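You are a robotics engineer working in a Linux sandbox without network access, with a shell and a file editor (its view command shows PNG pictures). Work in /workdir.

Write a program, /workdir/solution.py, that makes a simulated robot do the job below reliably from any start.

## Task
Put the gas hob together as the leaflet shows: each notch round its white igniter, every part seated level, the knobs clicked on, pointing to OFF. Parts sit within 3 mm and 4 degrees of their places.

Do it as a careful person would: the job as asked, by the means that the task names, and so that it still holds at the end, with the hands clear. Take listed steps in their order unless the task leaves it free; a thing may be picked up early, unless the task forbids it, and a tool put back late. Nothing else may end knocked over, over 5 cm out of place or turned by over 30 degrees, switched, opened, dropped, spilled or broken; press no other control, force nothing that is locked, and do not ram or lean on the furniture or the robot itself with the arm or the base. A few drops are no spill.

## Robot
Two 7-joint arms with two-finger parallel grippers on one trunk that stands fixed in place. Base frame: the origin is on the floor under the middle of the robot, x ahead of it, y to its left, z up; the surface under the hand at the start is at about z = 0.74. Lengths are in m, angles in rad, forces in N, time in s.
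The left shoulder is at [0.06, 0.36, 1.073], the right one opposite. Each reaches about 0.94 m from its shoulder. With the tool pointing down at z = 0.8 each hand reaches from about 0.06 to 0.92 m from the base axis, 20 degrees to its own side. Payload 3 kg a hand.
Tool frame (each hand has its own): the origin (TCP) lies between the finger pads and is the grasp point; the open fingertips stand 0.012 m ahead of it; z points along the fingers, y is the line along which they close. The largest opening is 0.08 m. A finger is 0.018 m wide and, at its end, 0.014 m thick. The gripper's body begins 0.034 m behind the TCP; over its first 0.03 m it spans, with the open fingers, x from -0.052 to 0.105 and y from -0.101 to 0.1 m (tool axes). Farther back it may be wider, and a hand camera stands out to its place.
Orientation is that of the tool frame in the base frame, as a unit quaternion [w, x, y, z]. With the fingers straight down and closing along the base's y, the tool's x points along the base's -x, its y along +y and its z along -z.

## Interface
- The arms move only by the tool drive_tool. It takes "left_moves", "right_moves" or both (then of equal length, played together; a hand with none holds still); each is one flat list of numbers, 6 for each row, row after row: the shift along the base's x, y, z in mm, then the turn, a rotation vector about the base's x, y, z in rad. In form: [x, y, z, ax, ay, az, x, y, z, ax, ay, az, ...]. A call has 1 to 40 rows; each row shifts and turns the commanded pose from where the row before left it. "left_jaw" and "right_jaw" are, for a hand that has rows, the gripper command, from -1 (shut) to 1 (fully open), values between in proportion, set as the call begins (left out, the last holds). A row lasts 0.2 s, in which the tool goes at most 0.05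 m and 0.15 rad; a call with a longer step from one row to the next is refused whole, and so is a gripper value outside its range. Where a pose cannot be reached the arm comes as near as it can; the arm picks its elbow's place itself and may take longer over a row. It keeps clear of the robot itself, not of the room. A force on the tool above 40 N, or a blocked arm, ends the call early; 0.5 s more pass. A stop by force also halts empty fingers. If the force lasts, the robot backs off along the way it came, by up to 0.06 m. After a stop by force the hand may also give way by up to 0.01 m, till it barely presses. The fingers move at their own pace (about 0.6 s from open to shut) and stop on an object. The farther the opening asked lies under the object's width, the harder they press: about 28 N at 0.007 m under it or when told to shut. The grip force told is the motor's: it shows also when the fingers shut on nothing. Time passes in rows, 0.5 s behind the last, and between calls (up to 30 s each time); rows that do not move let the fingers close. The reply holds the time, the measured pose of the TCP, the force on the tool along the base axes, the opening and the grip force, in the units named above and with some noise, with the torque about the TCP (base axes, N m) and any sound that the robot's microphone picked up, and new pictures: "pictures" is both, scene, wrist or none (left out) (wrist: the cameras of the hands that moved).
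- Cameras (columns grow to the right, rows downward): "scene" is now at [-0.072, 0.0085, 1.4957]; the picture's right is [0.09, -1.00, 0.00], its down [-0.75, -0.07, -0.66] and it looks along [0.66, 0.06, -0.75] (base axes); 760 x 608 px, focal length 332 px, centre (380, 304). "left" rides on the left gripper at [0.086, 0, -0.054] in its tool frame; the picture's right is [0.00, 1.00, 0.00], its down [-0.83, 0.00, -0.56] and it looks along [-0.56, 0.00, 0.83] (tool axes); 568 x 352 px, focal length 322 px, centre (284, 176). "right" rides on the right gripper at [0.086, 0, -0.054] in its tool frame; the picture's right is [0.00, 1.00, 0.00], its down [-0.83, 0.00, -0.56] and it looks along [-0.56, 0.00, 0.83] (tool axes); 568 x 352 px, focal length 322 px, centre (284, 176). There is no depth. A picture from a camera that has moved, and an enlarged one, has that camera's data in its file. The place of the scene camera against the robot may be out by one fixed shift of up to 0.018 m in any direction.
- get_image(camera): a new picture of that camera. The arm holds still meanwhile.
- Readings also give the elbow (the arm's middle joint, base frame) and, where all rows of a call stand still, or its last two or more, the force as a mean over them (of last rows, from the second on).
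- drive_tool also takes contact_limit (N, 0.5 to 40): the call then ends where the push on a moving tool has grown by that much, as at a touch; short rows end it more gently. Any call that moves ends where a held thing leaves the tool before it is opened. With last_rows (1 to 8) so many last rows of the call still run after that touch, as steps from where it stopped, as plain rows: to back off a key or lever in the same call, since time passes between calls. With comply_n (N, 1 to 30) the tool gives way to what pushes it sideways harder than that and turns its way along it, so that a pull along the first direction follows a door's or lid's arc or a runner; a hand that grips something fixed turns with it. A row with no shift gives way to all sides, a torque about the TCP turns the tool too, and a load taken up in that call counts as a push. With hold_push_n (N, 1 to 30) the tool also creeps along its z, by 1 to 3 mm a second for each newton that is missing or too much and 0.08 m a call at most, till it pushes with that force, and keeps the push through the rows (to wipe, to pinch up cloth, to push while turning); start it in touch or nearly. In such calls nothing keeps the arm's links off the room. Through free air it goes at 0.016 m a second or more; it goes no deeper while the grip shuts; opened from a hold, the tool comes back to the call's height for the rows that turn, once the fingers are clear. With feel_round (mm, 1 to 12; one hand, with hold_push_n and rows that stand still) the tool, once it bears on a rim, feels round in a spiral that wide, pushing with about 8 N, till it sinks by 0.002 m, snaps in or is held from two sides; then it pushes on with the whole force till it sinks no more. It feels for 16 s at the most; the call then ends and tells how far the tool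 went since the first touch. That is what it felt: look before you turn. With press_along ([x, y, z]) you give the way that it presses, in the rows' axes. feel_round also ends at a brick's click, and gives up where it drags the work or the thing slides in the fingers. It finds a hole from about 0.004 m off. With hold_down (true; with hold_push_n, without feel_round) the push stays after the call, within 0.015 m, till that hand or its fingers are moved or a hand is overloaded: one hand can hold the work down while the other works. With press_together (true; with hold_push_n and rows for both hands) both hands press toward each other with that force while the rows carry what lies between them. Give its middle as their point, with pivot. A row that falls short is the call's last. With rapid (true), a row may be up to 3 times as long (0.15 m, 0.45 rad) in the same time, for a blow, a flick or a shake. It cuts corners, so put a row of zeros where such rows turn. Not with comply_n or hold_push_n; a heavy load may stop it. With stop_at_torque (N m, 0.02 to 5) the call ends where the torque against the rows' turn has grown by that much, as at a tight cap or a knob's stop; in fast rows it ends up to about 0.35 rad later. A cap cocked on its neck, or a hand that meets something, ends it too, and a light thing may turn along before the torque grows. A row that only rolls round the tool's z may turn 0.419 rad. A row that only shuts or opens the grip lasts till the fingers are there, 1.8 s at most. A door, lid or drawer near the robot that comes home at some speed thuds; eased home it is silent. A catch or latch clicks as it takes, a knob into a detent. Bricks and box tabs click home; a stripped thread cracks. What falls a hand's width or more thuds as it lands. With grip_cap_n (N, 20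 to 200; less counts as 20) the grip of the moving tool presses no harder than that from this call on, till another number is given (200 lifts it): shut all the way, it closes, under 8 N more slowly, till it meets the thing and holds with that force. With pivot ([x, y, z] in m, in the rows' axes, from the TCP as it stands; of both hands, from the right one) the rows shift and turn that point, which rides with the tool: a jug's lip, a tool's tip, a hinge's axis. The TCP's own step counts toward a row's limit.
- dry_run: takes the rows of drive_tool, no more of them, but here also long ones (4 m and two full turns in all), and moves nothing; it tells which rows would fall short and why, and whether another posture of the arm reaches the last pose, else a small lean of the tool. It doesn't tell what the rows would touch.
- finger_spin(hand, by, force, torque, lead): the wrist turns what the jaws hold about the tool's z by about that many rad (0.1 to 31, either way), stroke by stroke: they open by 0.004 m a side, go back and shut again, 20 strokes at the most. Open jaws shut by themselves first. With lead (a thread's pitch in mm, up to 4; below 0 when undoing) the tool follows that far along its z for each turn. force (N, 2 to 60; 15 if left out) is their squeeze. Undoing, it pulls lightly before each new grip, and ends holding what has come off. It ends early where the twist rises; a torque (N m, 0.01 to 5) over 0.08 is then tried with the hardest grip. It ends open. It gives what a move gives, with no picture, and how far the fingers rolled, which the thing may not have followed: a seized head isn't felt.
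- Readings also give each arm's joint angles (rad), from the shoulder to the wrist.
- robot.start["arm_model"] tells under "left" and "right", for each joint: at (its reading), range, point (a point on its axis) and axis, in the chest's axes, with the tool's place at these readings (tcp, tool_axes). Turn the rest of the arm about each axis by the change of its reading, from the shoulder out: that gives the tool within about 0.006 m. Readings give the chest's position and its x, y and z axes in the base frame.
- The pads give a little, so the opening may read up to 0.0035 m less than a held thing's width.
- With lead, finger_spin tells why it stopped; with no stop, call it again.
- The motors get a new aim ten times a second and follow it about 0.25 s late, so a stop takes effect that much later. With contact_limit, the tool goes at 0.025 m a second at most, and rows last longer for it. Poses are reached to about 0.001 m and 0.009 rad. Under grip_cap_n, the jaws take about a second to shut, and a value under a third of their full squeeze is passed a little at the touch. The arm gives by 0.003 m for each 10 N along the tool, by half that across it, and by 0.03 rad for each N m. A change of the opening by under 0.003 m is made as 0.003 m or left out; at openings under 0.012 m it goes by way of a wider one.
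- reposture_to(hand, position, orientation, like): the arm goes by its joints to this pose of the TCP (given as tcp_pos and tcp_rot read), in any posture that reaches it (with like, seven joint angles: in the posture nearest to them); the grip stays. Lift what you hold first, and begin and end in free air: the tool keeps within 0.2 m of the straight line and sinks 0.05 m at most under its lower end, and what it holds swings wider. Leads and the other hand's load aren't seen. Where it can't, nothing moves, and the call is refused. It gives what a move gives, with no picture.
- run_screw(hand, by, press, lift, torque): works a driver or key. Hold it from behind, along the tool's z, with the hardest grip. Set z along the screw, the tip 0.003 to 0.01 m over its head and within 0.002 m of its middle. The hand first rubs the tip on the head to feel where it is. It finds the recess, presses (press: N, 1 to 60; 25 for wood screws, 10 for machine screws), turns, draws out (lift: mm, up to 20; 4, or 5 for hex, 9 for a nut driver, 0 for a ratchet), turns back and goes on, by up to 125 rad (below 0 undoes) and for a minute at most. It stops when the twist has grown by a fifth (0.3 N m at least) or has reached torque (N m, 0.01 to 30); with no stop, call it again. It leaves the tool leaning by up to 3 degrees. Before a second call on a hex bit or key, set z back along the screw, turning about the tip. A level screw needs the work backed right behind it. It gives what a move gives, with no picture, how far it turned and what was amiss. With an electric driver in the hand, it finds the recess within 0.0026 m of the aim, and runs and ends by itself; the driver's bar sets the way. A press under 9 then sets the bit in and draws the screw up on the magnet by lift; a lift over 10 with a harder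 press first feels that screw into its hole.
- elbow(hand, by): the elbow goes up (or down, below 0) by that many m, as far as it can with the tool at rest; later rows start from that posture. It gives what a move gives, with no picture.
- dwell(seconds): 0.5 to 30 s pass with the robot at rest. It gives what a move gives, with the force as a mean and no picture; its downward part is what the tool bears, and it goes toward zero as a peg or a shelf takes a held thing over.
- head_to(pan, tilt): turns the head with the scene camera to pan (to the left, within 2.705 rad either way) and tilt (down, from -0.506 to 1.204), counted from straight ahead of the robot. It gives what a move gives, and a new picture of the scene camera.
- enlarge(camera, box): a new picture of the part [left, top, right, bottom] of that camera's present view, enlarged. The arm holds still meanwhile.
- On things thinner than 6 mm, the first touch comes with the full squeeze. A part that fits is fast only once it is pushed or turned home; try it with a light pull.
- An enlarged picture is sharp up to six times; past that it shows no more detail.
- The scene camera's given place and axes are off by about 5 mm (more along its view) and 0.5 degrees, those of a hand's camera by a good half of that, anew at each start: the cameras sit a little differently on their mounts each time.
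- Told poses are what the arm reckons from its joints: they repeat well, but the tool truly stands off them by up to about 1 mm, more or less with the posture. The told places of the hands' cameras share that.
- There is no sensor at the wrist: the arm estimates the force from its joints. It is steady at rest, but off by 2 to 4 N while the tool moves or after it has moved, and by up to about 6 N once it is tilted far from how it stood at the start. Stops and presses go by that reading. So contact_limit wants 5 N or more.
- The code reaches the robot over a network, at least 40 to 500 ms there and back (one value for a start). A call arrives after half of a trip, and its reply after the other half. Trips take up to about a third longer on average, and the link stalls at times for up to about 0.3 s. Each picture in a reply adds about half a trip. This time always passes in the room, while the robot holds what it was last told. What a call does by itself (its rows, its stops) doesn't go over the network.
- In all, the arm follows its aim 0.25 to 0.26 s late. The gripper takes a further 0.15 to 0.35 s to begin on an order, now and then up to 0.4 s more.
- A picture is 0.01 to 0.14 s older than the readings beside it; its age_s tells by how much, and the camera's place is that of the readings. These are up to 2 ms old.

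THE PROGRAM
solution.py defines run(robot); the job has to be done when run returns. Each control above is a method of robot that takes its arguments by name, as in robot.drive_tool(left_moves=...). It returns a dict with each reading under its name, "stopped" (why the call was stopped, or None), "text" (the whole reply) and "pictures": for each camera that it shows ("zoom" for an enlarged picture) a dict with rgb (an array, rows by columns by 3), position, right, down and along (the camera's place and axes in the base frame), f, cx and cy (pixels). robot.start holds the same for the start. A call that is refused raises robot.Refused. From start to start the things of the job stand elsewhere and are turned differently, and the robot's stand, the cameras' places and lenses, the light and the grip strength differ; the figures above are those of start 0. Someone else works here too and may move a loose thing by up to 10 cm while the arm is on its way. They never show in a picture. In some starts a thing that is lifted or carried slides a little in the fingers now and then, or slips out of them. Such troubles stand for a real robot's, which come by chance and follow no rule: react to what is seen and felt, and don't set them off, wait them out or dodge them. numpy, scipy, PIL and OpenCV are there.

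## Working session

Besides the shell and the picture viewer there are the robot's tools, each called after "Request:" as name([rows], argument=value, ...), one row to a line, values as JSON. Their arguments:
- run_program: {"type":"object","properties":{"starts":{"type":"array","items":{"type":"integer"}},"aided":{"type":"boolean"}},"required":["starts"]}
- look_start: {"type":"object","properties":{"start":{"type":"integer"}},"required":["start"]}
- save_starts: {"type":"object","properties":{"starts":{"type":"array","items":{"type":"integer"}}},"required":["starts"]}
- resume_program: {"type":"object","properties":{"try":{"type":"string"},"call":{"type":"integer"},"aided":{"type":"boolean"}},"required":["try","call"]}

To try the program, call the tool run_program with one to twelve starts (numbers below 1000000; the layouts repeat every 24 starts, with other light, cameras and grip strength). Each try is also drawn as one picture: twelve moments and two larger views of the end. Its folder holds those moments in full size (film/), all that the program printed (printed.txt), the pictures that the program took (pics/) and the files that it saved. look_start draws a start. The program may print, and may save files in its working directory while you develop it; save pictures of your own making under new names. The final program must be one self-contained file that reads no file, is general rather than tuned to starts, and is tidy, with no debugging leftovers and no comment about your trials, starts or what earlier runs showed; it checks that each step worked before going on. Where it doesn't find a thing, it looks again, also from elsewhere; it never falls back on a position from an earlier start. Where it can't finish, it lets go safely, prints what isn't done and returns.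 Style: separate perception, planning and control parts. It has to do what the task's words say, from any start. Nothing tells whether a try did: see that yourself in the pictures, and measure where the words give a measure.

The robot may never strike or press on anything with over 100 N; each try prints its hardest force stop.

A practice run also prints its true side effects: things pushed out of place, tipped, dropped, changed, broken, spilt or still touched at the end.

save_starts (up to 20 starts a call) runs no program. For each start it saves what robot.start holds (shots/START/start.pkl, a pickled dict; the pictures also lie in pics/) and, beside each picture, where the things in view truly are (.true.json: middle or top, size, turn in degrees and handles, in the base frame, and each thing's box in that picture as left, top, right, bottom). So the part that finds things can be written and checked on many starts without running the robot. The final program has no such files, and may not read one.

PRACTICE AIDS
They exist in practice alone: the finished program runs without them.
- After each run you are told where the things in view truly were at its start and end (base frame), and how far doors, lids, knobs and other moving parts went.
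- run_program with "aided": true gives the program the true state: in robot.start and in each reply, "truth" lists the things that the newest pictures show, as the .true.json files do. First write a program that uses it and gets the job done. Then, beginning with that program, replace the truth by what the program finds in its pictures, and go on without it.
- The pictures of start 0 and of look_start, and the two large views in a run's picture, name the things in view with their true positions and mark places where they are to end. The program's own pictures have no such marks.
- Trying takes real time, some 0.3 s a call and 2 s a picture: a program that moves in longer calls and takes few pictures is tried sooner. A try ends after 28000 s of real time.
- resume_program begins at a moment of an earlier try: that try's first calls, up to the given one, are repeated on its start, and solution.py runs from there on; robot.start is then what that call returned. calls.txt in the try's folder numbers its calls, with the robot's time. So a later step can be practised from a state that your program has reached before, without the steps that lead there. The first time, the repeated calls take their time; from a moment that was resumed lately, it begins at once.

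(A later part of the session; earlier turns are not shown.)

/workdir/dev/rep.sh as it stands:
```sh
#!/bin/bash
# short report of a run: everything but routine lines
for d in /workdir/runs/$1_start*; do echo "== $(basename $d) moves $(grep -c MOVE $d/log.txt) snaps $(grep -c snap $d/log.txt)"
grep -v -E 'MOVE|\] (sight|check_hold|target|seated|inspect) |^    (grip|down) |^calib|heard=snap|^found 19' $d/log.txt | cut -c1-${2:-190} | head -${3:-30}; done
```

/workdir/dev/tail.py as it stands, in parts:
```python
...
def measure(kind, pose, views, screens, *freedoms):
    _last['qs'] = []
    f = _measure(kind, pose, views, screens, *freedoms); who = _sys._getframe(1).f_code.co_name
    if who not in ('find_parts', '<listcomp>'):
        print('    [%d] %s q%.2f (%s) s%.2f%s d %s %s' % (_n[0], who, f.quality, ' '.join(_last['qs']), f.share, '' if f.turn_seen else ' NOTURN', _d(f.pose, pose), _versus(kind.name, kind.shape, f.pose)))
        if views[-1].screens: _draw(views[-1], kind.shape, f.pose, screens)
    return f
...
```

```bash
cd /workdir; cp solution.py /tmp/sol_018.py; dev/rep.sh 018; sed -n '1,400p' runs/018_start4/log.txt | cut -c1-150 | head -64
```

```text
== 018_start0 moves 21 snaps 3
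small burner cap: the grip on the small burner cap is wrong; looking again.
small burner cap: the right hand didn't arrive (out of reach); looking again.
SEARCH small burner cap missing []
The hob is put together.
END cpu 55
== 018_start1 moves 30 snaps 3
small burner crown: the small burner crown isn't where it was; looking again.
    [83] find_fallen q0.60 (0.60) s1.00 d -1.8 2.0 0.1 -0.4 -0.3 -27.9 | f-t -0.0 -0.4 0.2 t0 z[0.74, 0.76]
    [83] find_fallen q0.59 (0.59) s1.00 d 7.2 -1.0 0.1 -0.4 -0.2 -27.9 | f-t -0.1 -0.4 0.2 t0 z[0.74, 0.76]
    [83] find_fallen q0.57 (0.57) s1.00 d -1.8 -6.8 -0.0 0.1 0.1 -27.6 | f-t -0.0 -0.3 0.1 t0 z[0.74, 0.76]
    [83] find_fallen q0.59 (0.59) s1.00 d 7.2 8.0 0.1 -0.4 -0.1 -27.9 | f-t -0.1 -0.4 0.2 t0 z[0.74, 0.76]
    [83] find_fallen q0.31 (0.31) s0.99 d -0.8 6.0 -1.7 -8.3 -0.9 -32.3 | f-t 1.2 -4.0 -1.7 t0 z[0.74, 0.76]
    [83] find_fallen q0.59 (0.59) s0.99 d 7.2 -10.0 0.0 -0.4 -0.0 -27.9 | f-t -0.1 -0.4 0.2 t0 z[0.74, 0.76]
    [83] find_fallen q0.58 (0.58) s1.00 d -10.8 2.0 0.1 -0.3 -0.2 -27.9 | f-t -0.0 -0.4 0.2 t0 z[0.74, 0.76]
    [83] find_fallen q0.39 (0.39) s0.99 d 13.4 0.9 -0.5 -4.4 5.5 -29.3 | f-t -1.7 -1.0 -0.5 t0 z[0.74, 0.76]
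    [83] find_fallen q0.62 (0.62) s1.00 d 0.0 0.0 -0.0 0.0 -0.0 -0.0 | f-t -0.0 -0.4 0.2 t0 z[0.74, 0.76]
TRACE small burner crown 609.8 -479.5 740.0 y-28.0 t0.1 -> 661.0 -442.5 740.2 y-27.9 t0.5
left bezel: the right hand didn't arrive (out of reach); looking again.
    [257] find_fallen q0.59 (0.59) s0.90 d -1.7 1.8 0.5 -0.2 -6.5 -0.0 | f-t 0.6 -0.4 -0.2 t10 z[0.778, 0.797]
    [257] find_fallen q0.57 (0.57) s0.83 d -1.8 -10.2 -7.9 -4.6 21.2 0.1 | f-t 0.5 -0.4 -0.3 t10 z[0.778, 0.797]
    [257] find_fallen q0.58 (0.58) s0.85 d 7.3 4.8 3.7 7.7 -5.9 0.3 | f-t 0.7 -0.4 -0.2 t10 z[0.778, 0.797]
    [257] find_fallen q0.29 (0.29) s0.84 d 2.6 -8.1 -2.7 4.0 -8.6 0.0 | f-t 64.6 -117.7 19.8 t10 z[0.778, 0.797]
    [257] find_fallen q0.58 (0.58) s0.88 d -1.6 10.7 3.5 7.4 -5.8 0.3 | f-t 0.8 -0.5 -0.4 t10 z[0.778, 0.797]
    [257] find_fallen q0.57 (0.57) s0.82 d 7.2 -4.2 3.7 7.5 -5.8 0.0 | f-t 0.7 -0.4 -0.2 t10 z[0.778, 0.797]
    [257] find_fallen q0.22 (0.22) s0.97 d 5.0 2.8 -3.7 -23.9 -10.1 0.1 | f-t 56.5 -107.8 15.8 t10 z[0.778, 0.797]
    [257] find_fallen q0.55 (0.55) s0.78 d -10.5 7.6 3.3 7.1 -5.8 -0.0 | f-t 1.0 -0.5 -0.6 t10 z[0.778, 0.797]
    [257] find_fallen q0.08 (0.08) s0.87 d 10.4 -5.1 5.1 0.3 4.4 0.1 | f-t 28.3 87.9 1.2 t10 z[0.778, 0.797]
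    [257] find_fallen q0.11 (0.11) s0.90 d 8.7 -5.8 6.6 7.9 2.4 0.0 | f-t 26.3 16.7 2.7 t10 z[0.778, 0.797]
    [257] find_fallen q0.58 (0.58) s0.91 d 0.0 -0.0 -0.0 -0.0 0.1 0.0 | f-t 0.7 -0.4 -0.2 t10 z[0.778, 0.797]
TRACE knob bezel 453.8 106.4 786.6 y-0.2 t0.3 -> 454.1 107.1 783.8 y0.4 t10.0
left bezel: the right hand didn't arrive (out of reach); looking again.
    [282] find_fallen q0.63 (0.63) s0.83 d -0.2 1.0 -3.6 -6.2 -12.0 -0.1 | f-t 1.1 -0.5 0.3 t16 z[0.78, 0.801]
    [282] find_fallen q0.43 (0.43) s0.87 d 6.4 -2.1 -5.8 2.4 -2.5 -0.0 | f-t -1.3 -0.6 3.2 t16 z[0.78, 0.801]
    [282] find_fallen q0.29 (0.29) s0.85 d 6.0 -5.1 -2.7 0.9 -6.8 0.0 | f-t 38.2 -111.2 17.7 t16 z[0.78, 0.801]
    [282] find_fallen q0.62 (0.62) s0.84 d -0.2 -8.0 -4.7 2.6 -12.0 0.4 | f-t 1.1 -0.5 0.2 t16 z[0.78, 0.801]
    [282] find_fallen q0.19 (0.19) s0.79 d -2.6 8.2 -4.9 -7.0 7.5 0.0 | f-t -9.2 -0.0 -0.0 t16 z[0.78, 0.801]
== 018_start4 moves 23 snaps 3
    [103] drive_tool row 19 (left hand): the held thing left the tool heard=None open 0.0 57.6
brass flame ring: the left hand didn't arrive (stopped in row 19 (left hand): the held thing left the tool; the commanded pose is now the measured one); looking again.
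    [113] find_fallen q0.67 (0.67) s0.92 d 0.2 -0.2 -1.0 1.1 -2.7 0.0 | f-t -0.3 0.4 -0.3 t14 z[0.736, 0.785]
    [113] find_fallen q0.27 (0.27) s0.91 d 5.7 3.7 1.1 2.0 0.5 -0.0 | f-t -0.4 -2.7 -1.7 t14 z[0.736, 0.785]
    [113] find_fallen q0.27 (0.27) s0.89 d -4.7 6.6 3.6 -0.9 3.4 0.0 | f-t -1.3 -2.4 0.8 t14 z[0.736, 0.785]
    [113] find_fallen q0.66 (0.66) s0.92 d -11.8 -0.2 -5.8 5.3 2.4 0.0 | f-t -0.3 0.4 -0.2 t14 z[0.736, 0.785]
    [113] find_fallen q0.19 (0.19) s0.86 d 4.3 3.7 -7.6 -0.2 0.1 0.0 | f-t -4.9 -12.4 -9.8 t14 z[0.736, 0.785]
    [113] find_fallen q0.19 (0.19) s0.88 d 4.8 -1.9 -2.1 6.0 1.0 -0.0 | f-t -10.2 -8.0 -3.1 t14 z[0.736, 0.785]
    [113] find_fallen q0.66 (0.66) s0.92 d 6.1 -9.2 -0.2 5.3 2.5 0.1 | f-t -0.3 0.4 -0.2 t14 z[0.736, 0.785]
    [113] find_fallen q0.27 (0.27) s0.85 d 2.2 -6.2 -8.2 -1.4 2.1 -0.0 | f-t 11.4 5.9 -11.0 t14 z[0.736, 0.785]
    [113] find_fallen q0.67 (0.67) s0.92 d 0.0 0.0 0.0 0.0 -0.0 0.0 | f-t -0.3 0.4 -0.2 t14 z[0.736, 0.785]
TRACE brass flame ring 696.0 487.8 810.6 y73.9 t0.4 -> 710.1 498.6 753.0 y0.1 t13.9
    [237] drive_tool row 20 (left hand): the held thing left the tool heard=None open 0.0 65.8
left bezel: the left hand didn't arrive (stopped in row 20 (left hand): the held thing left the tool; the commanded pose is now the measured one); looking again.
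    [247] find_fallen q0.65 (0.65) s0.92 d -0.9 1.3 0.2 0.5 -0.3 -0.0 | f-t -0.7 0.1 0.6 t0 z[0.78, 0.788]
    [247] find_fallen q0.29 (0.29) s0.84 d 4.5 -3.0 -3.3 4.5 -6.1 -0.0 | f-t 73.0 -28.2 23.6 t0 z[0.78, 0.788]
    [247] find_fallen q0.64 (0.64) s0.92 d 8.1 -4.7 0.2 0.5 -0.2 0.0 | f-t -0.8 0.1 0.7 t0 z[0.78, 0.788]
    [247] find_fallen q0.63 (0.63) s0.88 d 8.1 4.3 0.2 0.8 0.2 0.0 | f-t -0.7 0.0 0.6 t0 z[0.78, 0.788]
    [247] find_fallen q0.64 (0.64) s0.88 d -0.9 -7.7 0.2 0.5 0.2 0.0 | f-t -0.7 0.1 0.6 t0 z[0.78, 0.788]
    [247] find_fallen q0.16 (0.16) s0.91 d -0.4 -0.2 4.6 1.9 -0.7 0.0 | f-t 68.5 -16.0 30.7 t0 z[0.78, 0.788]
    [247] find_fallen q0.19 (0.19) s0.91 d 0.3 -4.5 4.1 4.0 -4.3 0.2 | f-t 59.3 -26.5 29.7 t0 z[0.78, 0.788]
    [247] find_fallen q0.27 (0.27) s0.80 d -4.8 -2.9 -3.5 5.0 -9.2 -0.0 | f-t 72.8 -28.2 23.7 t0 z[0.78, 0.788]
    [247] find_fallen q0.07 (0.07) s0.88 d 8.6 -2.7 6.2 4.5 6.9 0.1 | f-t 32.6 110.5 6.6 t0 z[0.78, 0.788]
    [247] find_fallen q0.64 (0.64) s0.92 d 0.0 0.0 -0.0 0.0 0.0 -0.0 | f-t -0.7 0.1 0.6 t0 z[0.78, 0.788]
TRACE knob bezel 450.2 158.8 814.1 y19.1 t0.2 -> 445.3 117.1 780.6 y-0.0 t0.5
    [256] drive_tool row 11 (left hand): the held thing left the tool heard=None open 4.0 65.8
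left bezel: the left hand didn't arrive (stopped in row 11 (left hand): the held thing left the tool; the commanded pose is now the measured one); looking again.
    [266] find_fallen q0.58 (0.58) s0.94 d 0.3 -0.7 0.1 -0.8 -0.6 0.0 | f-t -0.9 -0.1 0.2 t10 z[0.779, 0.797]
    [266] find_fallen q0.58 (0.58) s0.93 d 9.2 2.3 3.9 -8.2 -4.1 0.0 | f-t -1.0 -0.1 0.3 t10 z[0.779, 0.797]
    [266] find_fallen q0.58 (0.58) s0.87 d -2.7 11.2 -0.9 -0.9 4.4 0.0 | f-t -0.9 -0.2 0.2 t10 z[0.779, 0.797]
== 018_start9 moves 20 snaps 3
    [212] drive_tool row 4 (right hand): the held thing left the tool heard=None open 50.5 0.0
left bezel: the right hand didn't arrive (stopped in row 4 (right hand): the held thing left the tool; the commanded pose is now the measured one); looking again.
    [222] find_fallen q0.50 (0.50) s0.90 d 0.1 -1.3 -0.5 -1.3 0.4 0.0 | f-t -0.0 -0.0 -0.2 t0 z[0.74, 0.748]
    [222] find_fallen q0.48 (0.48) s0.81 d 5.5 3.2 -8.8 1.9 -0.7 0.0 | f-t 0.3 0.3 -0.5 t0 z[0.74, 0.748]
    [222] find_fallen q0.50 (0.50) s0.90 d 9.0 -7.3 -0.4 -1.2 0.6 -0.0 | f-t -0.1 -0.0 -0.1 t0 z[0.74, 0.748]
    [222] find_fallen q0.46 (0.46) s0.59 d 5.3 -6.1 -9.2 1.1 0.7 0.0 | f-t 0.2 -0.0 -1.0 t0 z[0.74, 0.748]
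    [222] find_fallen q0.17 (0.17) s0.78 d 4.9 3.5 -8.9 -0.8 9.9 -0.3 | f-t 67.5 6.2 12.3 t0 z[0.74, 0.748]
    [222] find_fallen q0.50 (0.50) s0.90 d 0.1 7.6 -0.5 -1.6 0.6 -0.0 | f-t -0.0 -0.1 -0.2 t0 z[0.74, 0.748]
    [222] find_fallen q0.50 (0.50) s0.89 d 0.0 -10.3 -0.5 -1.2 0.7 -0.0 | f-t -0.0 -0.1 -0.2 t0 z[0.74, 0.748]
    [222] find_fallen q0.50 (0.50) s0.89 d 9.0 1.6 -0.5 -1.0 0.6 -0.0 | f-t -0.1 -0.1 -0.2 t0 z[0.74, 0.748]
    [222] find_fallen q0.50 (0.50) s0.90 d 0.0 0.1 -0.0 0.2 -0.2 0.0 | f-t 0.0 -0.1 -0.2 t0 z[0.74, 0.748]
TRACE knob bezel 431.9 -520.8 786.1 y0.1 t0.2 -> 431.0 -520.1 739.8 y-0.0 t1.4
The hob is put together.
END cpu 56
calib left 2.7 -0.7 -0.1 -0.2 0.0 -0.0 | 619.4 200.4 780.6 y-0.1 t0.0
calib right 0.3 2.3 0.4 -0.0 -0.2 -0.1 | 619.6 200.0 780.3 y-0.1 t0.0
found 19 []
[34] t=64 MOVE left wok burner base g0 at 623.4 -129.7 740.5 y31.9 t0.1 cost 0.1 lean 0 head 17 -> wok burner base
    [37] sight q0.60 (0.60 0.60) s0.94 d 0.4 -0.7 -0.2 0.3 -0.0 0.1 | f-t -0.2 0.6 0.3 t0 z[0.74, 0.764]
    grip 29.6 miss 0.3 0.6 -0.0 -0.0 0.1 0.3
    [45] check_hold q0.63 (0.63 0.63) s0.62 d -0.3 0.3 -0.1 0.2 -0.3 0.1 | f-t -0.1 -0.2 0.3 t0 z[0.812, 0.836]
    [45] target hob q0.62 s0.06 d 0.3 0.3 -0.3 0.0 0.0 0.0 
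    down 0.5 -0.1 0.1 0.0 0.2 -0.2
    [54] seated q0.65 (0.65 0.65) s0.96 d 0.6 0.1 -0.1 0.1 -0.0 -0.1 | f-t -0.4 0.4 0.1 t0 z[0.782, 0.806]
[54] t=121 MOVE right large burner crown g0 at 639.2 -264.1 740.2 y-26.7 t0.1 cost 0.7 lean 15 head -12 -> large burner crown
    [57] sight q0.63 (0.63 0.63) s0.83 d 0.5 -0.9 -0.5 -0.0 0.1 -0.2 | f-t -0.3 -0.0 -0.3 t0 z[0.74, 0.76]
    grip 59.0 miss 0.3 -0.1 0.6 -0.2 -0.0 -0.1
    [65] check_hold q0.70 (0.70 0.70) s0.71 d -0.0 -0.0 0.7 -0.0 -0.0 -0.0 | f-t -0.2 0.6 0.1 t0 z[0.812, 0.832]
    [65] target hob q0.64 s0.10 d 0.3 0.0 0.1 0.1 0.0 0.0 
    down 0.9 0.7 0.0 -0.0 -0.1 0.0
    [74] seated q0.51 (0.51 0.52) s0.83 d 0.3 0.9 -0.5 -0.1 0.1 0.2 | f-t -0.1 0.0 -0.1 t0 z[0.782, 0.802]
[74] t=157 MOVE right small burner crown g0 at 638.4 -401.5 740.3 y-22.4 t0.1 cost 0.0 lean 0 head -22 -> small burner crown
    [76] sight q0.64 (0.64 0.64) s0.90 d 0.9 -0.7 -0.5 0.0 0.0 0.2 | f-t 0.3 -0.2 -0.2 t0 z[0.74, 0.76]
    grip 44.4 miss 0.1 -0.3 0.2 0.0 0.1 -0.0
    [84] check_hold q0.68 (0.68 0.68) s0.63 d 0.1 0.3 0.1 0.1 0.1 -0.4 | f-t -0.3 0.3 -0.7 t0 z[0.813, 0.833]
    [84] target hob q0.65 s0.08 d 0.2 -0.2 -0.3 0.1 0.0 -0.0 
    down 0.3 0.8 -0.2 -0.0 0.3 -0.2
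    [93] seated q0.55 (0.55 0.55) s0.90 d 0.2 -0.4 -0.2 0.0 0.0 -0.2 | f-t -0.4 -0.2 -0.1 t0 z[0.782, 0.802]
[93] t=189 MOVE left brass flame ring g0 at 854.6 750.1 740.3 y-0.0 t0.1 cost 11.5 lean 30 head -120 -> 579.7 320.3 780.4 y116.2 t0.0
    [96] sight q0.56 (0.56 0.55) s0.62 d -1.3 -0.1 -0.4 0.1 0.0 0.0 | f-t -0.7 -0.0 -0.0 t0 z[0.74, 0.756]
    grip 14.6 miss -0.3 0.1 0.0 -0.2 0.2 -0.0
    [103] drive_tool row 19 (left hand): the held thing left the tool heard=None open 0.0 57.6
brass flame ring: the left hand didn't arrive (stopped in row 19 (left hand): the held thing left the tool; the commanded pose is now the measured one
    [113] find_fallen q0.67 (0.67) s0.92 d 0.2 -0.2 -1.0 1.1 -2.7 0.0 | f-t -0.3 0.4 -0.3 t14 z[0.736, 0.785]
    [113] find_fallen q0.27 (0.27) s0.91 d 5.7 3.7 1.1 2.0 0.5 -0.0 | f-t -0.4 -2.7 -1.7 t14 z[0.736, 0.785]
    [113] find_fallen q0.27 (0.27) s0.89 d -4.7 6.6 3.6 -0.9 3.4 0.0 | f-t -1.3 -2.4 0.8 t14 z[0.736, 0.785]
    [113] find_fallen q0.66 (0.66) s0.92 d -11.8 -0.2 -5.8 5.3 2.4 0.0 | f-t -0.3 0.4 -0.2 t14 z[0.736, 0.785]
    [113] find_fallen q0.19 (0.19) s0.86 d 4.3 3.7 -7.6 -0.2 0.1 0.0 | f-t -4.9 -12.4 -9.8 t14 z[0.736, 0.785]
    [113] find_fallen q0.19 (0.19) s0.88 d 4.8 -1.9 -2.1 6.0 1.0 -0.0 | f-t -10.2 -8.0 -3.1 t14 z[0.736, 0.785]
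    [113] find_fallen q0.66 (0.66) s0.92 d 6.1 -9.2 -0.2 5.3 2.5 0.1 | f-t -0.3 0.4 -0.2 t14 z[0.736, 0.785]
    [113] find_fallen q0.27 (0.27) s0.85 d 2.2 -6.2 -8.2 -1.4 2.1 -0.0 | f-t 11.4 5.9 -11.0 t14 z[0.736, 0.785]
    [113] find_fallen q0.67 (0.67) s0.92 d 0.0 0.0 0.0 0.0 -0.0 0.0 | f-t -0.3 0.4 -0.2 t14 z[0.736, 0.785]
TRACE brass flame ring 696.0 487.8 810.6 y73.9 t0.4 -> 710.1 498.6 753.0 y0.1 t13.9
[113] t=233 MOVE left brass flame ring g1 at 710.1 498.6 753.0 y0.1 t13.9 cost 0.8 lean 0 head 16 -> brass flame ring
    [116] sight q0.61 (0.61 0.63) s0.77 d -0.3 -0.3 0.1 -0.2 -0.3 0.0 | f-t -0.7 0.1 -0.1 t14 z[0.736, 0.785]
    grip 14.0 miss 0.4 0.0 -0.7 -0.0 -0.2 0.1
    [124] check_hold q0.68 (0.68 0.70) s0.36 d -0.1 0.1 -0.1 -0.2 -0.4 -0.0 | f-t -0.7 -0.5 0.1 t1 z[0.824, 0.842]
    [124] target wok burner base q0.59 s0.41 d 0.8 0.2 -0.2 0.1 -0.0 -0.0 | f-t -0.6 0.2 0.3 t0 z[0.782, 0.806]
    down 0.4 0.2 -0.0 0.0 -0.4 0.1
    [133] seated q0.71 (0.71 0.70) s0.77 d 0.2 0.7 -0.8 0.1 0.0 0.0 | f-t -0.4 -0.1 -0.5 t0 z[0.794, 0.81]
[133] t=270 MOVE left brass inner crown g0 at 428.8 -69.2 740.4 y-0.0 t0.0 cost 2.6 lean 0 head -90 -> brass inner crown
    [135] sight q0.61 (0.61 0.62) s0.79 d 0.5 -0.7 -0.8 0.0 -0.0 0.0 | f-t -0.7 0.1 0.1 t0 z[0.74, 0.759]
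    grip 36.8 miss 0.1 0.1 0.2 0.3 0.2 -0.0
    [143] check_hold q0.66 (0.66 0.65) s0.71 d 0.1 -0.2 0.1 0.0 -0.0 0.0 | f-t 0.4 -0.3 0.3 t1 z[0.828, 0.847]
    [143] target wok burner base q0.58 s0.59 d 0.8 0.4 0.1 0.1 -0.1 0.0 | f-t -0.6 0.4 0.5 t0 z[0.782, 0.806]
    down 0.5 0.0 -0.7 -0.0 -0.0 0.3
    [152] seated q0.66 (0.66 0.68) s0.79 d 0.1 0.4 -0.0 -0.0 -0.1 -0.0 | f-t -0.5 -0.2 1.0 t0 z[0.798, 0.817]
[152] t=303 MOVE left black ring cap g1 at 646.8 787.1 740.3 y-0.0 t0.0 cost 2.8 lean 0 head -0 -> black ring cap
    [154] sight q0.55 (0.55 0.55) s0.82 d -0.7 0.6 -0.1 0.0 -0.1 -0.0 | f-t 0.1 0.7 1.2 t0 z[0.74, 0.751]
    grip 21.4 miss 0.3 -0.1 0.4 0.0 0.0 0.0
    [160] check_hold q0.49 (0.49 0.56) s0.47 d -0.6 0.2 -0.5 -0.1 -0.3 0.0 | f-t -0.9 0.6 1.3 t1 z[0.832, 0.847]
    [160] target brass flame ring q0.75 s0.44 d 1.2 0.9 -0.4 -0.0 -0.0 0.0 | f-t -0.2 -0.0 0.0 t0 z[0.794, 0.81]
    down 0.5 0.2 -0.5 0.2 -0.1 0.1
    [169] seated q0.61 (0.61 0.62) s0.83 d -0.1 0.2 -0.5 0.1 -0.1 0.0 | f-t -0.3 0.1 1.5 t0 z[0.804, 0.815]
[169] t=333 MOVE left wok burner cap g1 at 465.4 -153.8 740.3 y0.0 t0.0 cost 0.3 lean 0 head -0 -> wok burner cap
    [171] sight q0.77 (0.77 0.76) s0.71 d 0.7 -0.9 -0.5 0.0 0.1 0.0 | f-t 0.1 0.2 -0.2 t0 z[0.74, 0.752]
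    grip 40.4 miss 0.1 0.1 0.7 0.2 -0.2 0.1
    [179] check_hold q0.67 (0.58 0.67) s0.61 d 1.4 -0.1 -0.1 -0.1 -1.6 0.0 | f-t 1.7 -0.1 -0.1 t1 z[0.841, 0.853]
```

```bash
cd /workdir && sed -i "s/if who not in ('find_parts', '<listcomp>'):/if who not in ('find_parts', '<listcomp>') and (who != 'find_fallen' or len(freedoms[0]) and freedoms[0][0] == 2 * MM):/" dev/tail.py
grep -v find_fallen runs/018_start0/log.txt | grep -A14 -m1 'MOVE right small burner cap' | cut -c1-170; echo; grep -v find_fallen runs/018_start1/log.txt | awk '/MOVE.*bezel/{f=1} /MOVE.*control/{f=0} f' | cut -c1-170; dev/rep.sh 018 190 200 | grep -v find_fallen | awk '/start1/{f=1} /start9/{f=0} f' | cut -c1-150
```

```text
[213] t=422 MOVE right small burner cap g0 at 901.4 -399.0 740.2 y0.0 t0.1 cost 5.8 lean 38 head 180 -> small burner cap
    [215] sight q0.84 (0.84 0.83) s0.50 d -0.8 -0.8 0.2 -0.0 -0.0 -0.0 | f-t -0.5 0.2 0.4 t0 z[0.74, 0.752]
small burner cap: the grip on the small burner cap is wrong; looking again.
small burner cap: the right hand didn't arrive (out of reach); looking again.
SEARCH small burner cap missing []
[240] t=466 MOVE right small burner cap g0 at 829.8 -392.3 740.1 y0.0 t0.1 cost 2.7 lean 8 head 15 -> small burner cap
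    [242] sight q0.80 (0.80 0.80) s0.71 d -0.3 -0.5 -0.4 0.1 0.0 -0.0 | f-t 0.5 0.2 -0.2 t0 z[0.74, 0.752]
    grip 53.1 miss -0.1 0.5 0.4 -0.3 -0.4 -0.3
    [250] check_hold q0.53 (0.53 0.42) s0.65 d 0.4 0.1 0.5 0.0 -0.4 -0.0 | f-t 0.3 0.2 0.2 t1 z[0.826, 0.838]
    [250] target small burner crown q0.54 s0.71 d 0.6 -0.5 -0.5 0.0 0.0 -0.0 | f-t 0.2 0.5 -0.0 t0 z[0.782, 0.802]
    down -0.2 0.2 -0.1 -0.1 -0.0 0.2
    [259] seated q0.78 (0.78 0.80) s0.71 d -0.8 0.5 -0.3 0.0 0.1 0.0 | f-t 0.4 0.0 -0.3 t0 z[0.796, 0.808]
[259] t=505 MOVE right knob bezel g0 at 414.9 -304.4 740.5 y0.0 t0.0 cost 0.0 lean 0 head -0 -> left bezel
    [261] sight q0.64 (0.64 0.65) s0.83 d 0.1 -1.0 -0.6 0.0 0.1 0.0 | f-t -1.0 0.5 -0.2 t0 z[0.74, 0.748]
    grip 44.1 miss 0.0 0.1 0.5 0.1 -0.2 -0.1

[234] t=444 MOVE right knob bezel g0 at 410.3 -494.1 740.0 y0.0 t0.1 cost 0.0 lean 0 head 0 -> left bezel
    [236] sight q0.62 (0.62 0.63) s0.83 d 1.3 -1.1 -0.7 -0.0 0.0 -0.0 | f-t -0.3 -0.3 -0.6 t0 z[0.74, 0.748]
    grip 45.1 miss 0.7 0.2 0.3 -0.0 0.0 0.2
left bezel: the right hand didn't arrive (out of reach); looking again.
TRACE knob bezel 453.8 106.4 786.6 y-0.2 t0.3 -> 454.1 107.1 783.8 y0.4 t10.0
[257] t=493 MOVE right knob bezel g0 at 411.0 -303.5 740.1 y-0.0 t0.0 cost 0.0 lean 0 head 30 -> left bezel
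    [261] sight q0.62 (0.62 0.61) s0.83 d 0.8 -1.1 -0.3 0.0 0.0 0.0 | f-t -0.2 -0.6 -0.2 t0 z[0.74, 0.748]
    grip 44.4 miss 0.2 -0.0 -0.3 -0.2 -0.1 -0.1
left bezel: the right hand didn't arrive (out of reach); looking again.
TRACE knob bezel 472.2 102.7 800.9 y-21.5 t0.4 -> 480.0 99.7 786.4 y-0.7 t16.1
[282] t=547 MOVE right knob bezel g0 at 411.0 -377.5 740.1 y0.0 t0.1 cost 0.0 lean 0 head -0 -> left bezel
    [286] sight q0.66 (0.66 0.66) s0.83 d 1.3 -1.2 -0.2 -0.0 -0.0 -0.0 | f-t 0.3 -0.7 -0.1 t0 z[0.74, 0.748]
    grip 44.8 miss 0.3 0.4 -0.9 -0.0 -0.1 -0.1
left bezel: the right hand didn't arrive (out of reach); looking again.
TRACE knob bezel 463.3 105.5 801.3 y-0.2 t0.6 -> 455.2 107.3 794.5 y0.3 t17.0
[307] t=601 MOVE left knob bezel g0 at 480.0 99.7 786.4 y-0.7 t16.1 cost 0.5 lean 0 head -15 -> left bezel
    [310] sight q0.52 (0.40 0.52) s0.59 d 0.6 -0.2 1.8 -0.8 -8.3 -0.0 | f-t 1.1 -0.7 0.2 t0 z[0.788, 0.796]
[310] t=610 MOVE left knob bezel g0 at 480.6 99.4 788.2 y-0.7 t7.7 cost 0.5 lean 0 head -16 -> left bezel
    [312] sight q0.46 (0.46 0.50) s0.58 d -0.5 0.1 0.4 -0.0 -0.2 0.0 | f-t 0.6 -0.6 0.6 t0 z[0.788, 0.796]
    grip 44.4 miss 0.3 -0.4 -0.0 0.5 0.1 0.0
    [317] check_hold q0.58 (0.31 0.58) s0.67 d 0.9 -0.4 -1.1 1.1 -7.7 -0.0 | f-t 1.2 -0.3 0.2 t8 z[0.81, 0.824]
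    [317] target hob q0.61 s0.06 d -0.4 -0.5 0.2 0.0 -0.0 -0.0 
    down 0.6 0.2 -0.9 -0.1 0.2 -0.1
    [326] seated q0.62 (0.62 0.63) s0.82 d 0.3 0.3 -0.2 -0.0 0.1 -0.0 | f-t 0.7 -0.1 0.2 t0 z[0.78, 0.788]
[326] t=636 MOVE left knob bezel g0 at 455.2 107.3 794.5 y0.3 t17.0 cost 1.1 lean 15 head -0 -> middle bezel
    [328] sight q0.29 (0.23 0.29) s0.75 d -2.4 -5.3 -4.9 -0.7 -3.4 0.0 | f-t 0.4 -0.8 9.3 t0 z[0.78, 0.788]
middle bezel: the knob bezel isn't where it was; looking again.
TRACE knob bezel 455.2 107.3 794.5 y0.3 t17.0 -> 384.3 128.6 739.2 y0.0 t1.0
[337] t=655 MOVE right knob bezel g0 at 454.1 107.1 783.8 y0.4 t10.0 cost 0.0 lean 0 head 31 -> middle bezel
    [341] sight q0.62 (0.25 0.62) s0.65 d -0.3 -3.9 -5.3 -6.9 5.0 -0.1 | f-t 2.7 0.1 -1.5 t0 z[0.78, 0.788]
    grip 44.4 miss -0.0 -0.2 0.2 -0.1 0.2 -0.1
middle bezel: the right hand didn't arrive (out of reach); looking again.
TRACE knob bezel 452.9 105.4 778.4 y0.2 t0.0 -> 451.5 104.8 779.9 y-0.0 t0.8
[361] t=709 MOVE right knob bezel g0 at 451.5 104.8 779.9 y-0.0 t0.8 cost 0.1 lean 0 head 75 -> middle bezel
    [365] sight q0.66 (0.66 0.65) s0.70 d 0.2 -0.3 -0.4 -0.1 0.0 -0.0 | f-t 0.6 -0.5 -0.4 t0 z[0.78, 0.788]
    grip 45.1 miss -0.2 -0.1 -0.3 0.1 -0.1 -0.1
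middle bezel: the right hand didn't arrive (out of reach); looking again.
TRACE knob bezel 430.3 109.1 779.5 y-0.5 t0.0 -> 430.8 108.9 779.9 y0.0 t0.7
[387] t=766 MOVE right knob bezel g0 at 430.8 108.9 779.9 y0.0 t0.7 cost 0.1 lean 0 head 60 -> middle bezel
    [391] sight q0.53 (0.53 0.55) s0.79 d 0.3 0.0 -0.3 0.0 0.1 -0.0 | f-t 1.0 -0.1 -0.4 t0 z[0.78, 0.788]
    grip 44.4 miss 0.0 -0.3 0.5 0.1 0.1 -0.3
middle bezel: the right hand didn't arrive (out of reach); looking again.
TRACE knob bezel 470.4 90.0 779.4 y0.0 t0.1 -> 470.7 89.9 779.8 y-0.0 t1.7
[410] t=817 MOVE right knob bezel g0 at 470.7 89.9 779.8 y-0.0 t1.7 cost 0.1 lean 0 head 45 -> middle bezel
    [414] sight q0.65 (0.65 0.64) s0.70 d 0.7 0.3 -0.9 -0.0 0.2 0.0 | f-t 1.4 0.1 -1.1 t0 z[0.78, 0.788]
    grip 45.1 miss -0.6 0.0 -0.1 -0.1 -0.0 0.3
middle bezel: the right hand didn't arrive (out of reach); looking again.
TRACE knob bezel 490.7 70.5 779.0 y-0.0 t0.0 -> 490.1 69.8 779.9 y-0.0 t0.7
[435] t=872 MOVE left knob bezel g0 at 490.1 69.8 779.9 y-0.0 t0.7 cost 0.0 lean 0 head -15 -> middle bezel
    [438] sight q0.70 (0.70 0.70) s0.77 d 0.5 0.1 -0.3 -0.0 -0.0 -0.0 | f-t 1.6 -0.2 -0.4 t0 z[0.78, 0.788]
    grip 45.1 miss 0.2 0.1 -0.1 -0.0 -0.3 0.1
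    [446] check_hold q0.61 (0.61 0.62) s0.68 d 0.3 -0.2 0.4 0.0 -0.1 -0.0 | f-t 1.6 -1.0 -0.2 t1 z[0.815, 0.823]
    [446] target hob q0.59 s0.09 d 0.1 -0.4 0.1 0.1 -0.0 -0.1 
    down 0.2 -1.0 -0.8 -0.2 -0.1 -0.1
    [455] seated q0.58 (0.58 0.55) s0.82 d 0.0 -0.2 0.0 -0.0 -0.0 -0.0 | f-t 0.9 -0.3 0.5 t0 z[0.78, 0.788]
[455] t=905 MOVE right knob bezel g0 at 384.3 128.6 739.2 y0.0 t1.0 cost 0.4 lean 8 head -0 -> right bezel
    [458] sight q0.60 (0.60 0.60) s0.77 d 0.4 -0.4 0.1 -0.0 -0.1 -0.0 | f-t 1.8 0.2 -0.7 t0 z[0.74, 0.748]
    grip 43.7 miss -0.0 -0.2 -0.1 0.2 -0.0 -0.2
    [466] check_hold q0.67 (0.67 0.68) s0.61 d -0.2 -0.3 -0.4 0.1 -0.2 0.0 | f-t 1.5 0.6 -1.2 t0 z[0.815, 0.824]
    [466] target hob q0.60 s0.11 d 0.5 0.1 -0.2 -0.0 -0.1 -0.0 
    down 0.4 0.7 -0.7 -0.0 0.1 0.2
    [475] seated q0.58 (0.58 0.56) s0.76 d -0.6 0.1 -0.0 0.1 -0.0 -0.0 | f-t 1.3 0.3 -0.3 t0 z[0.78, 0.788]
== 018_start1 moves 30 snaps 3
small burner crown: the small burner crown isn't where it was; looking again.
TRACE small burner crown 609.8 -479.5 740.0 y-28.0 t0.1 -> 661.0 -442.5 740.2 y-27.9 t0.5
left bezel: the right hand didn't arrive (out of reach); looking again.
TRACE knob bezel 453.8 106.4 786.6 y-0.2 t0.3 -> 454.1 107.1 783.8 y0.4 t10.0
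left bezel: the right hand didn't arrive (out of reach); looking again.
TRACE knob bezel 472.2 102.7 800.9 y-21.5 t0.4 -> 480.0 99.7 786.4 y-0.7 t16.1
left bezel: the right hand didn't arrive (out of reach); looking again.
TRACE knob bezel 463.3 105.5 801.3 y-0.2 t0.6 -> 455.2 107.3 794.5 y0.3 t17.0
middle bezel: the knob bezel isn't where it was; looking again.
TRACE knob bezel 455.2 107.3 794.5 y0.3 t17.0 -> 384.3 128.6 739.2 y0.0 t1.0
middle bezel: the right hand didn't arrive (out of reach); looking again.
TRACE knob bezel 452.9 105.4 778.4 y0.2 t0.0 -> 451.5 104.8 779.9 y-0.0 t0.8
middle bezel: the right hand didn't arrive (out of reach); looking again.
TRACE knob bezel 430.3 109.1 779.5 y-0.5 t0.0 -> 430.8 108.9 779.9 y0.0 t0.7
middle bezel: the right hand didn't arrive (out of reach); looking again.
TRACE knob bezel 470.4 90.0 779.4 y0.0 t0.1 -> 470.7 89.9 779.8 y-0.0 t1.7
middle bezel: the right hand didn't arrive (out of reach); looking again.
TRACE knob bezel 490.7 70.5 779.0 y-0.0 t0.0 -> 490.1 69.8 779.9 y-0.0 t0.7
The hob is put together.
END cpu 90
== 018_start4 moves 23 snaps 3
    [103] drive_tool row 19 (left hand): the held thing left the tool heard=None open 0.0 57.6
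brass flame ring: the left hand didn't arrive (stopped in row 19 (left hand): the held thing left the tool; the commanded pose is now the measured one
TRACE brass flame ring 696.0 487.8 810.6 y73.9 t0.4 -> 710.1 498.6 753.0 y0.1 t13.9
    [237] drive_tool row 20 (left hand): the held thing left the tool heard=None open 0.0 65.8
left bezel: the left hand didn't arrive (stopped in row 20 (left hand): the held thing left the tool; the commanded pose is now the measured one); loo
TRACE knob bezel 450.2 158.8 814.1 y19.1 t0.2 -> 445.3 117.1 780.6 y-0.0 t0.5
    [256] drive_tool row 11 (left hand): the held thing left the tool heard=None open 4.0 65.8
left bezel: the left hand didn't arrive (stopped in row 11 (left hand): the held thing left the tool; the commanded pose is now the measured one); loo
TRACE knob bezel 462.1 287.0 814.1 y29.8 t0.6 -> 455.4 252.3 784.3 y-0.0 t9.8
left knob: the control knob catches on its way down; looking again.
TRACE control knob 430.1 400.9 780.2 y0.3 t0.3 -> 429.9 401.0 780.7 y1.0 t0.4
The hob is put together.
END cpu 63
```

```bash
cd /workdir; ls; wc -l src/*.py
```

```text
dev
pics
runs
shots
solution.py
src
start0
  106 src/0_head.py
  354 src/1_kit.py
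  496 src/2_perception.py
  277 src/3_planning.py
  147 src/4_control.py
  334 src/5_job.py
 1714 total
```

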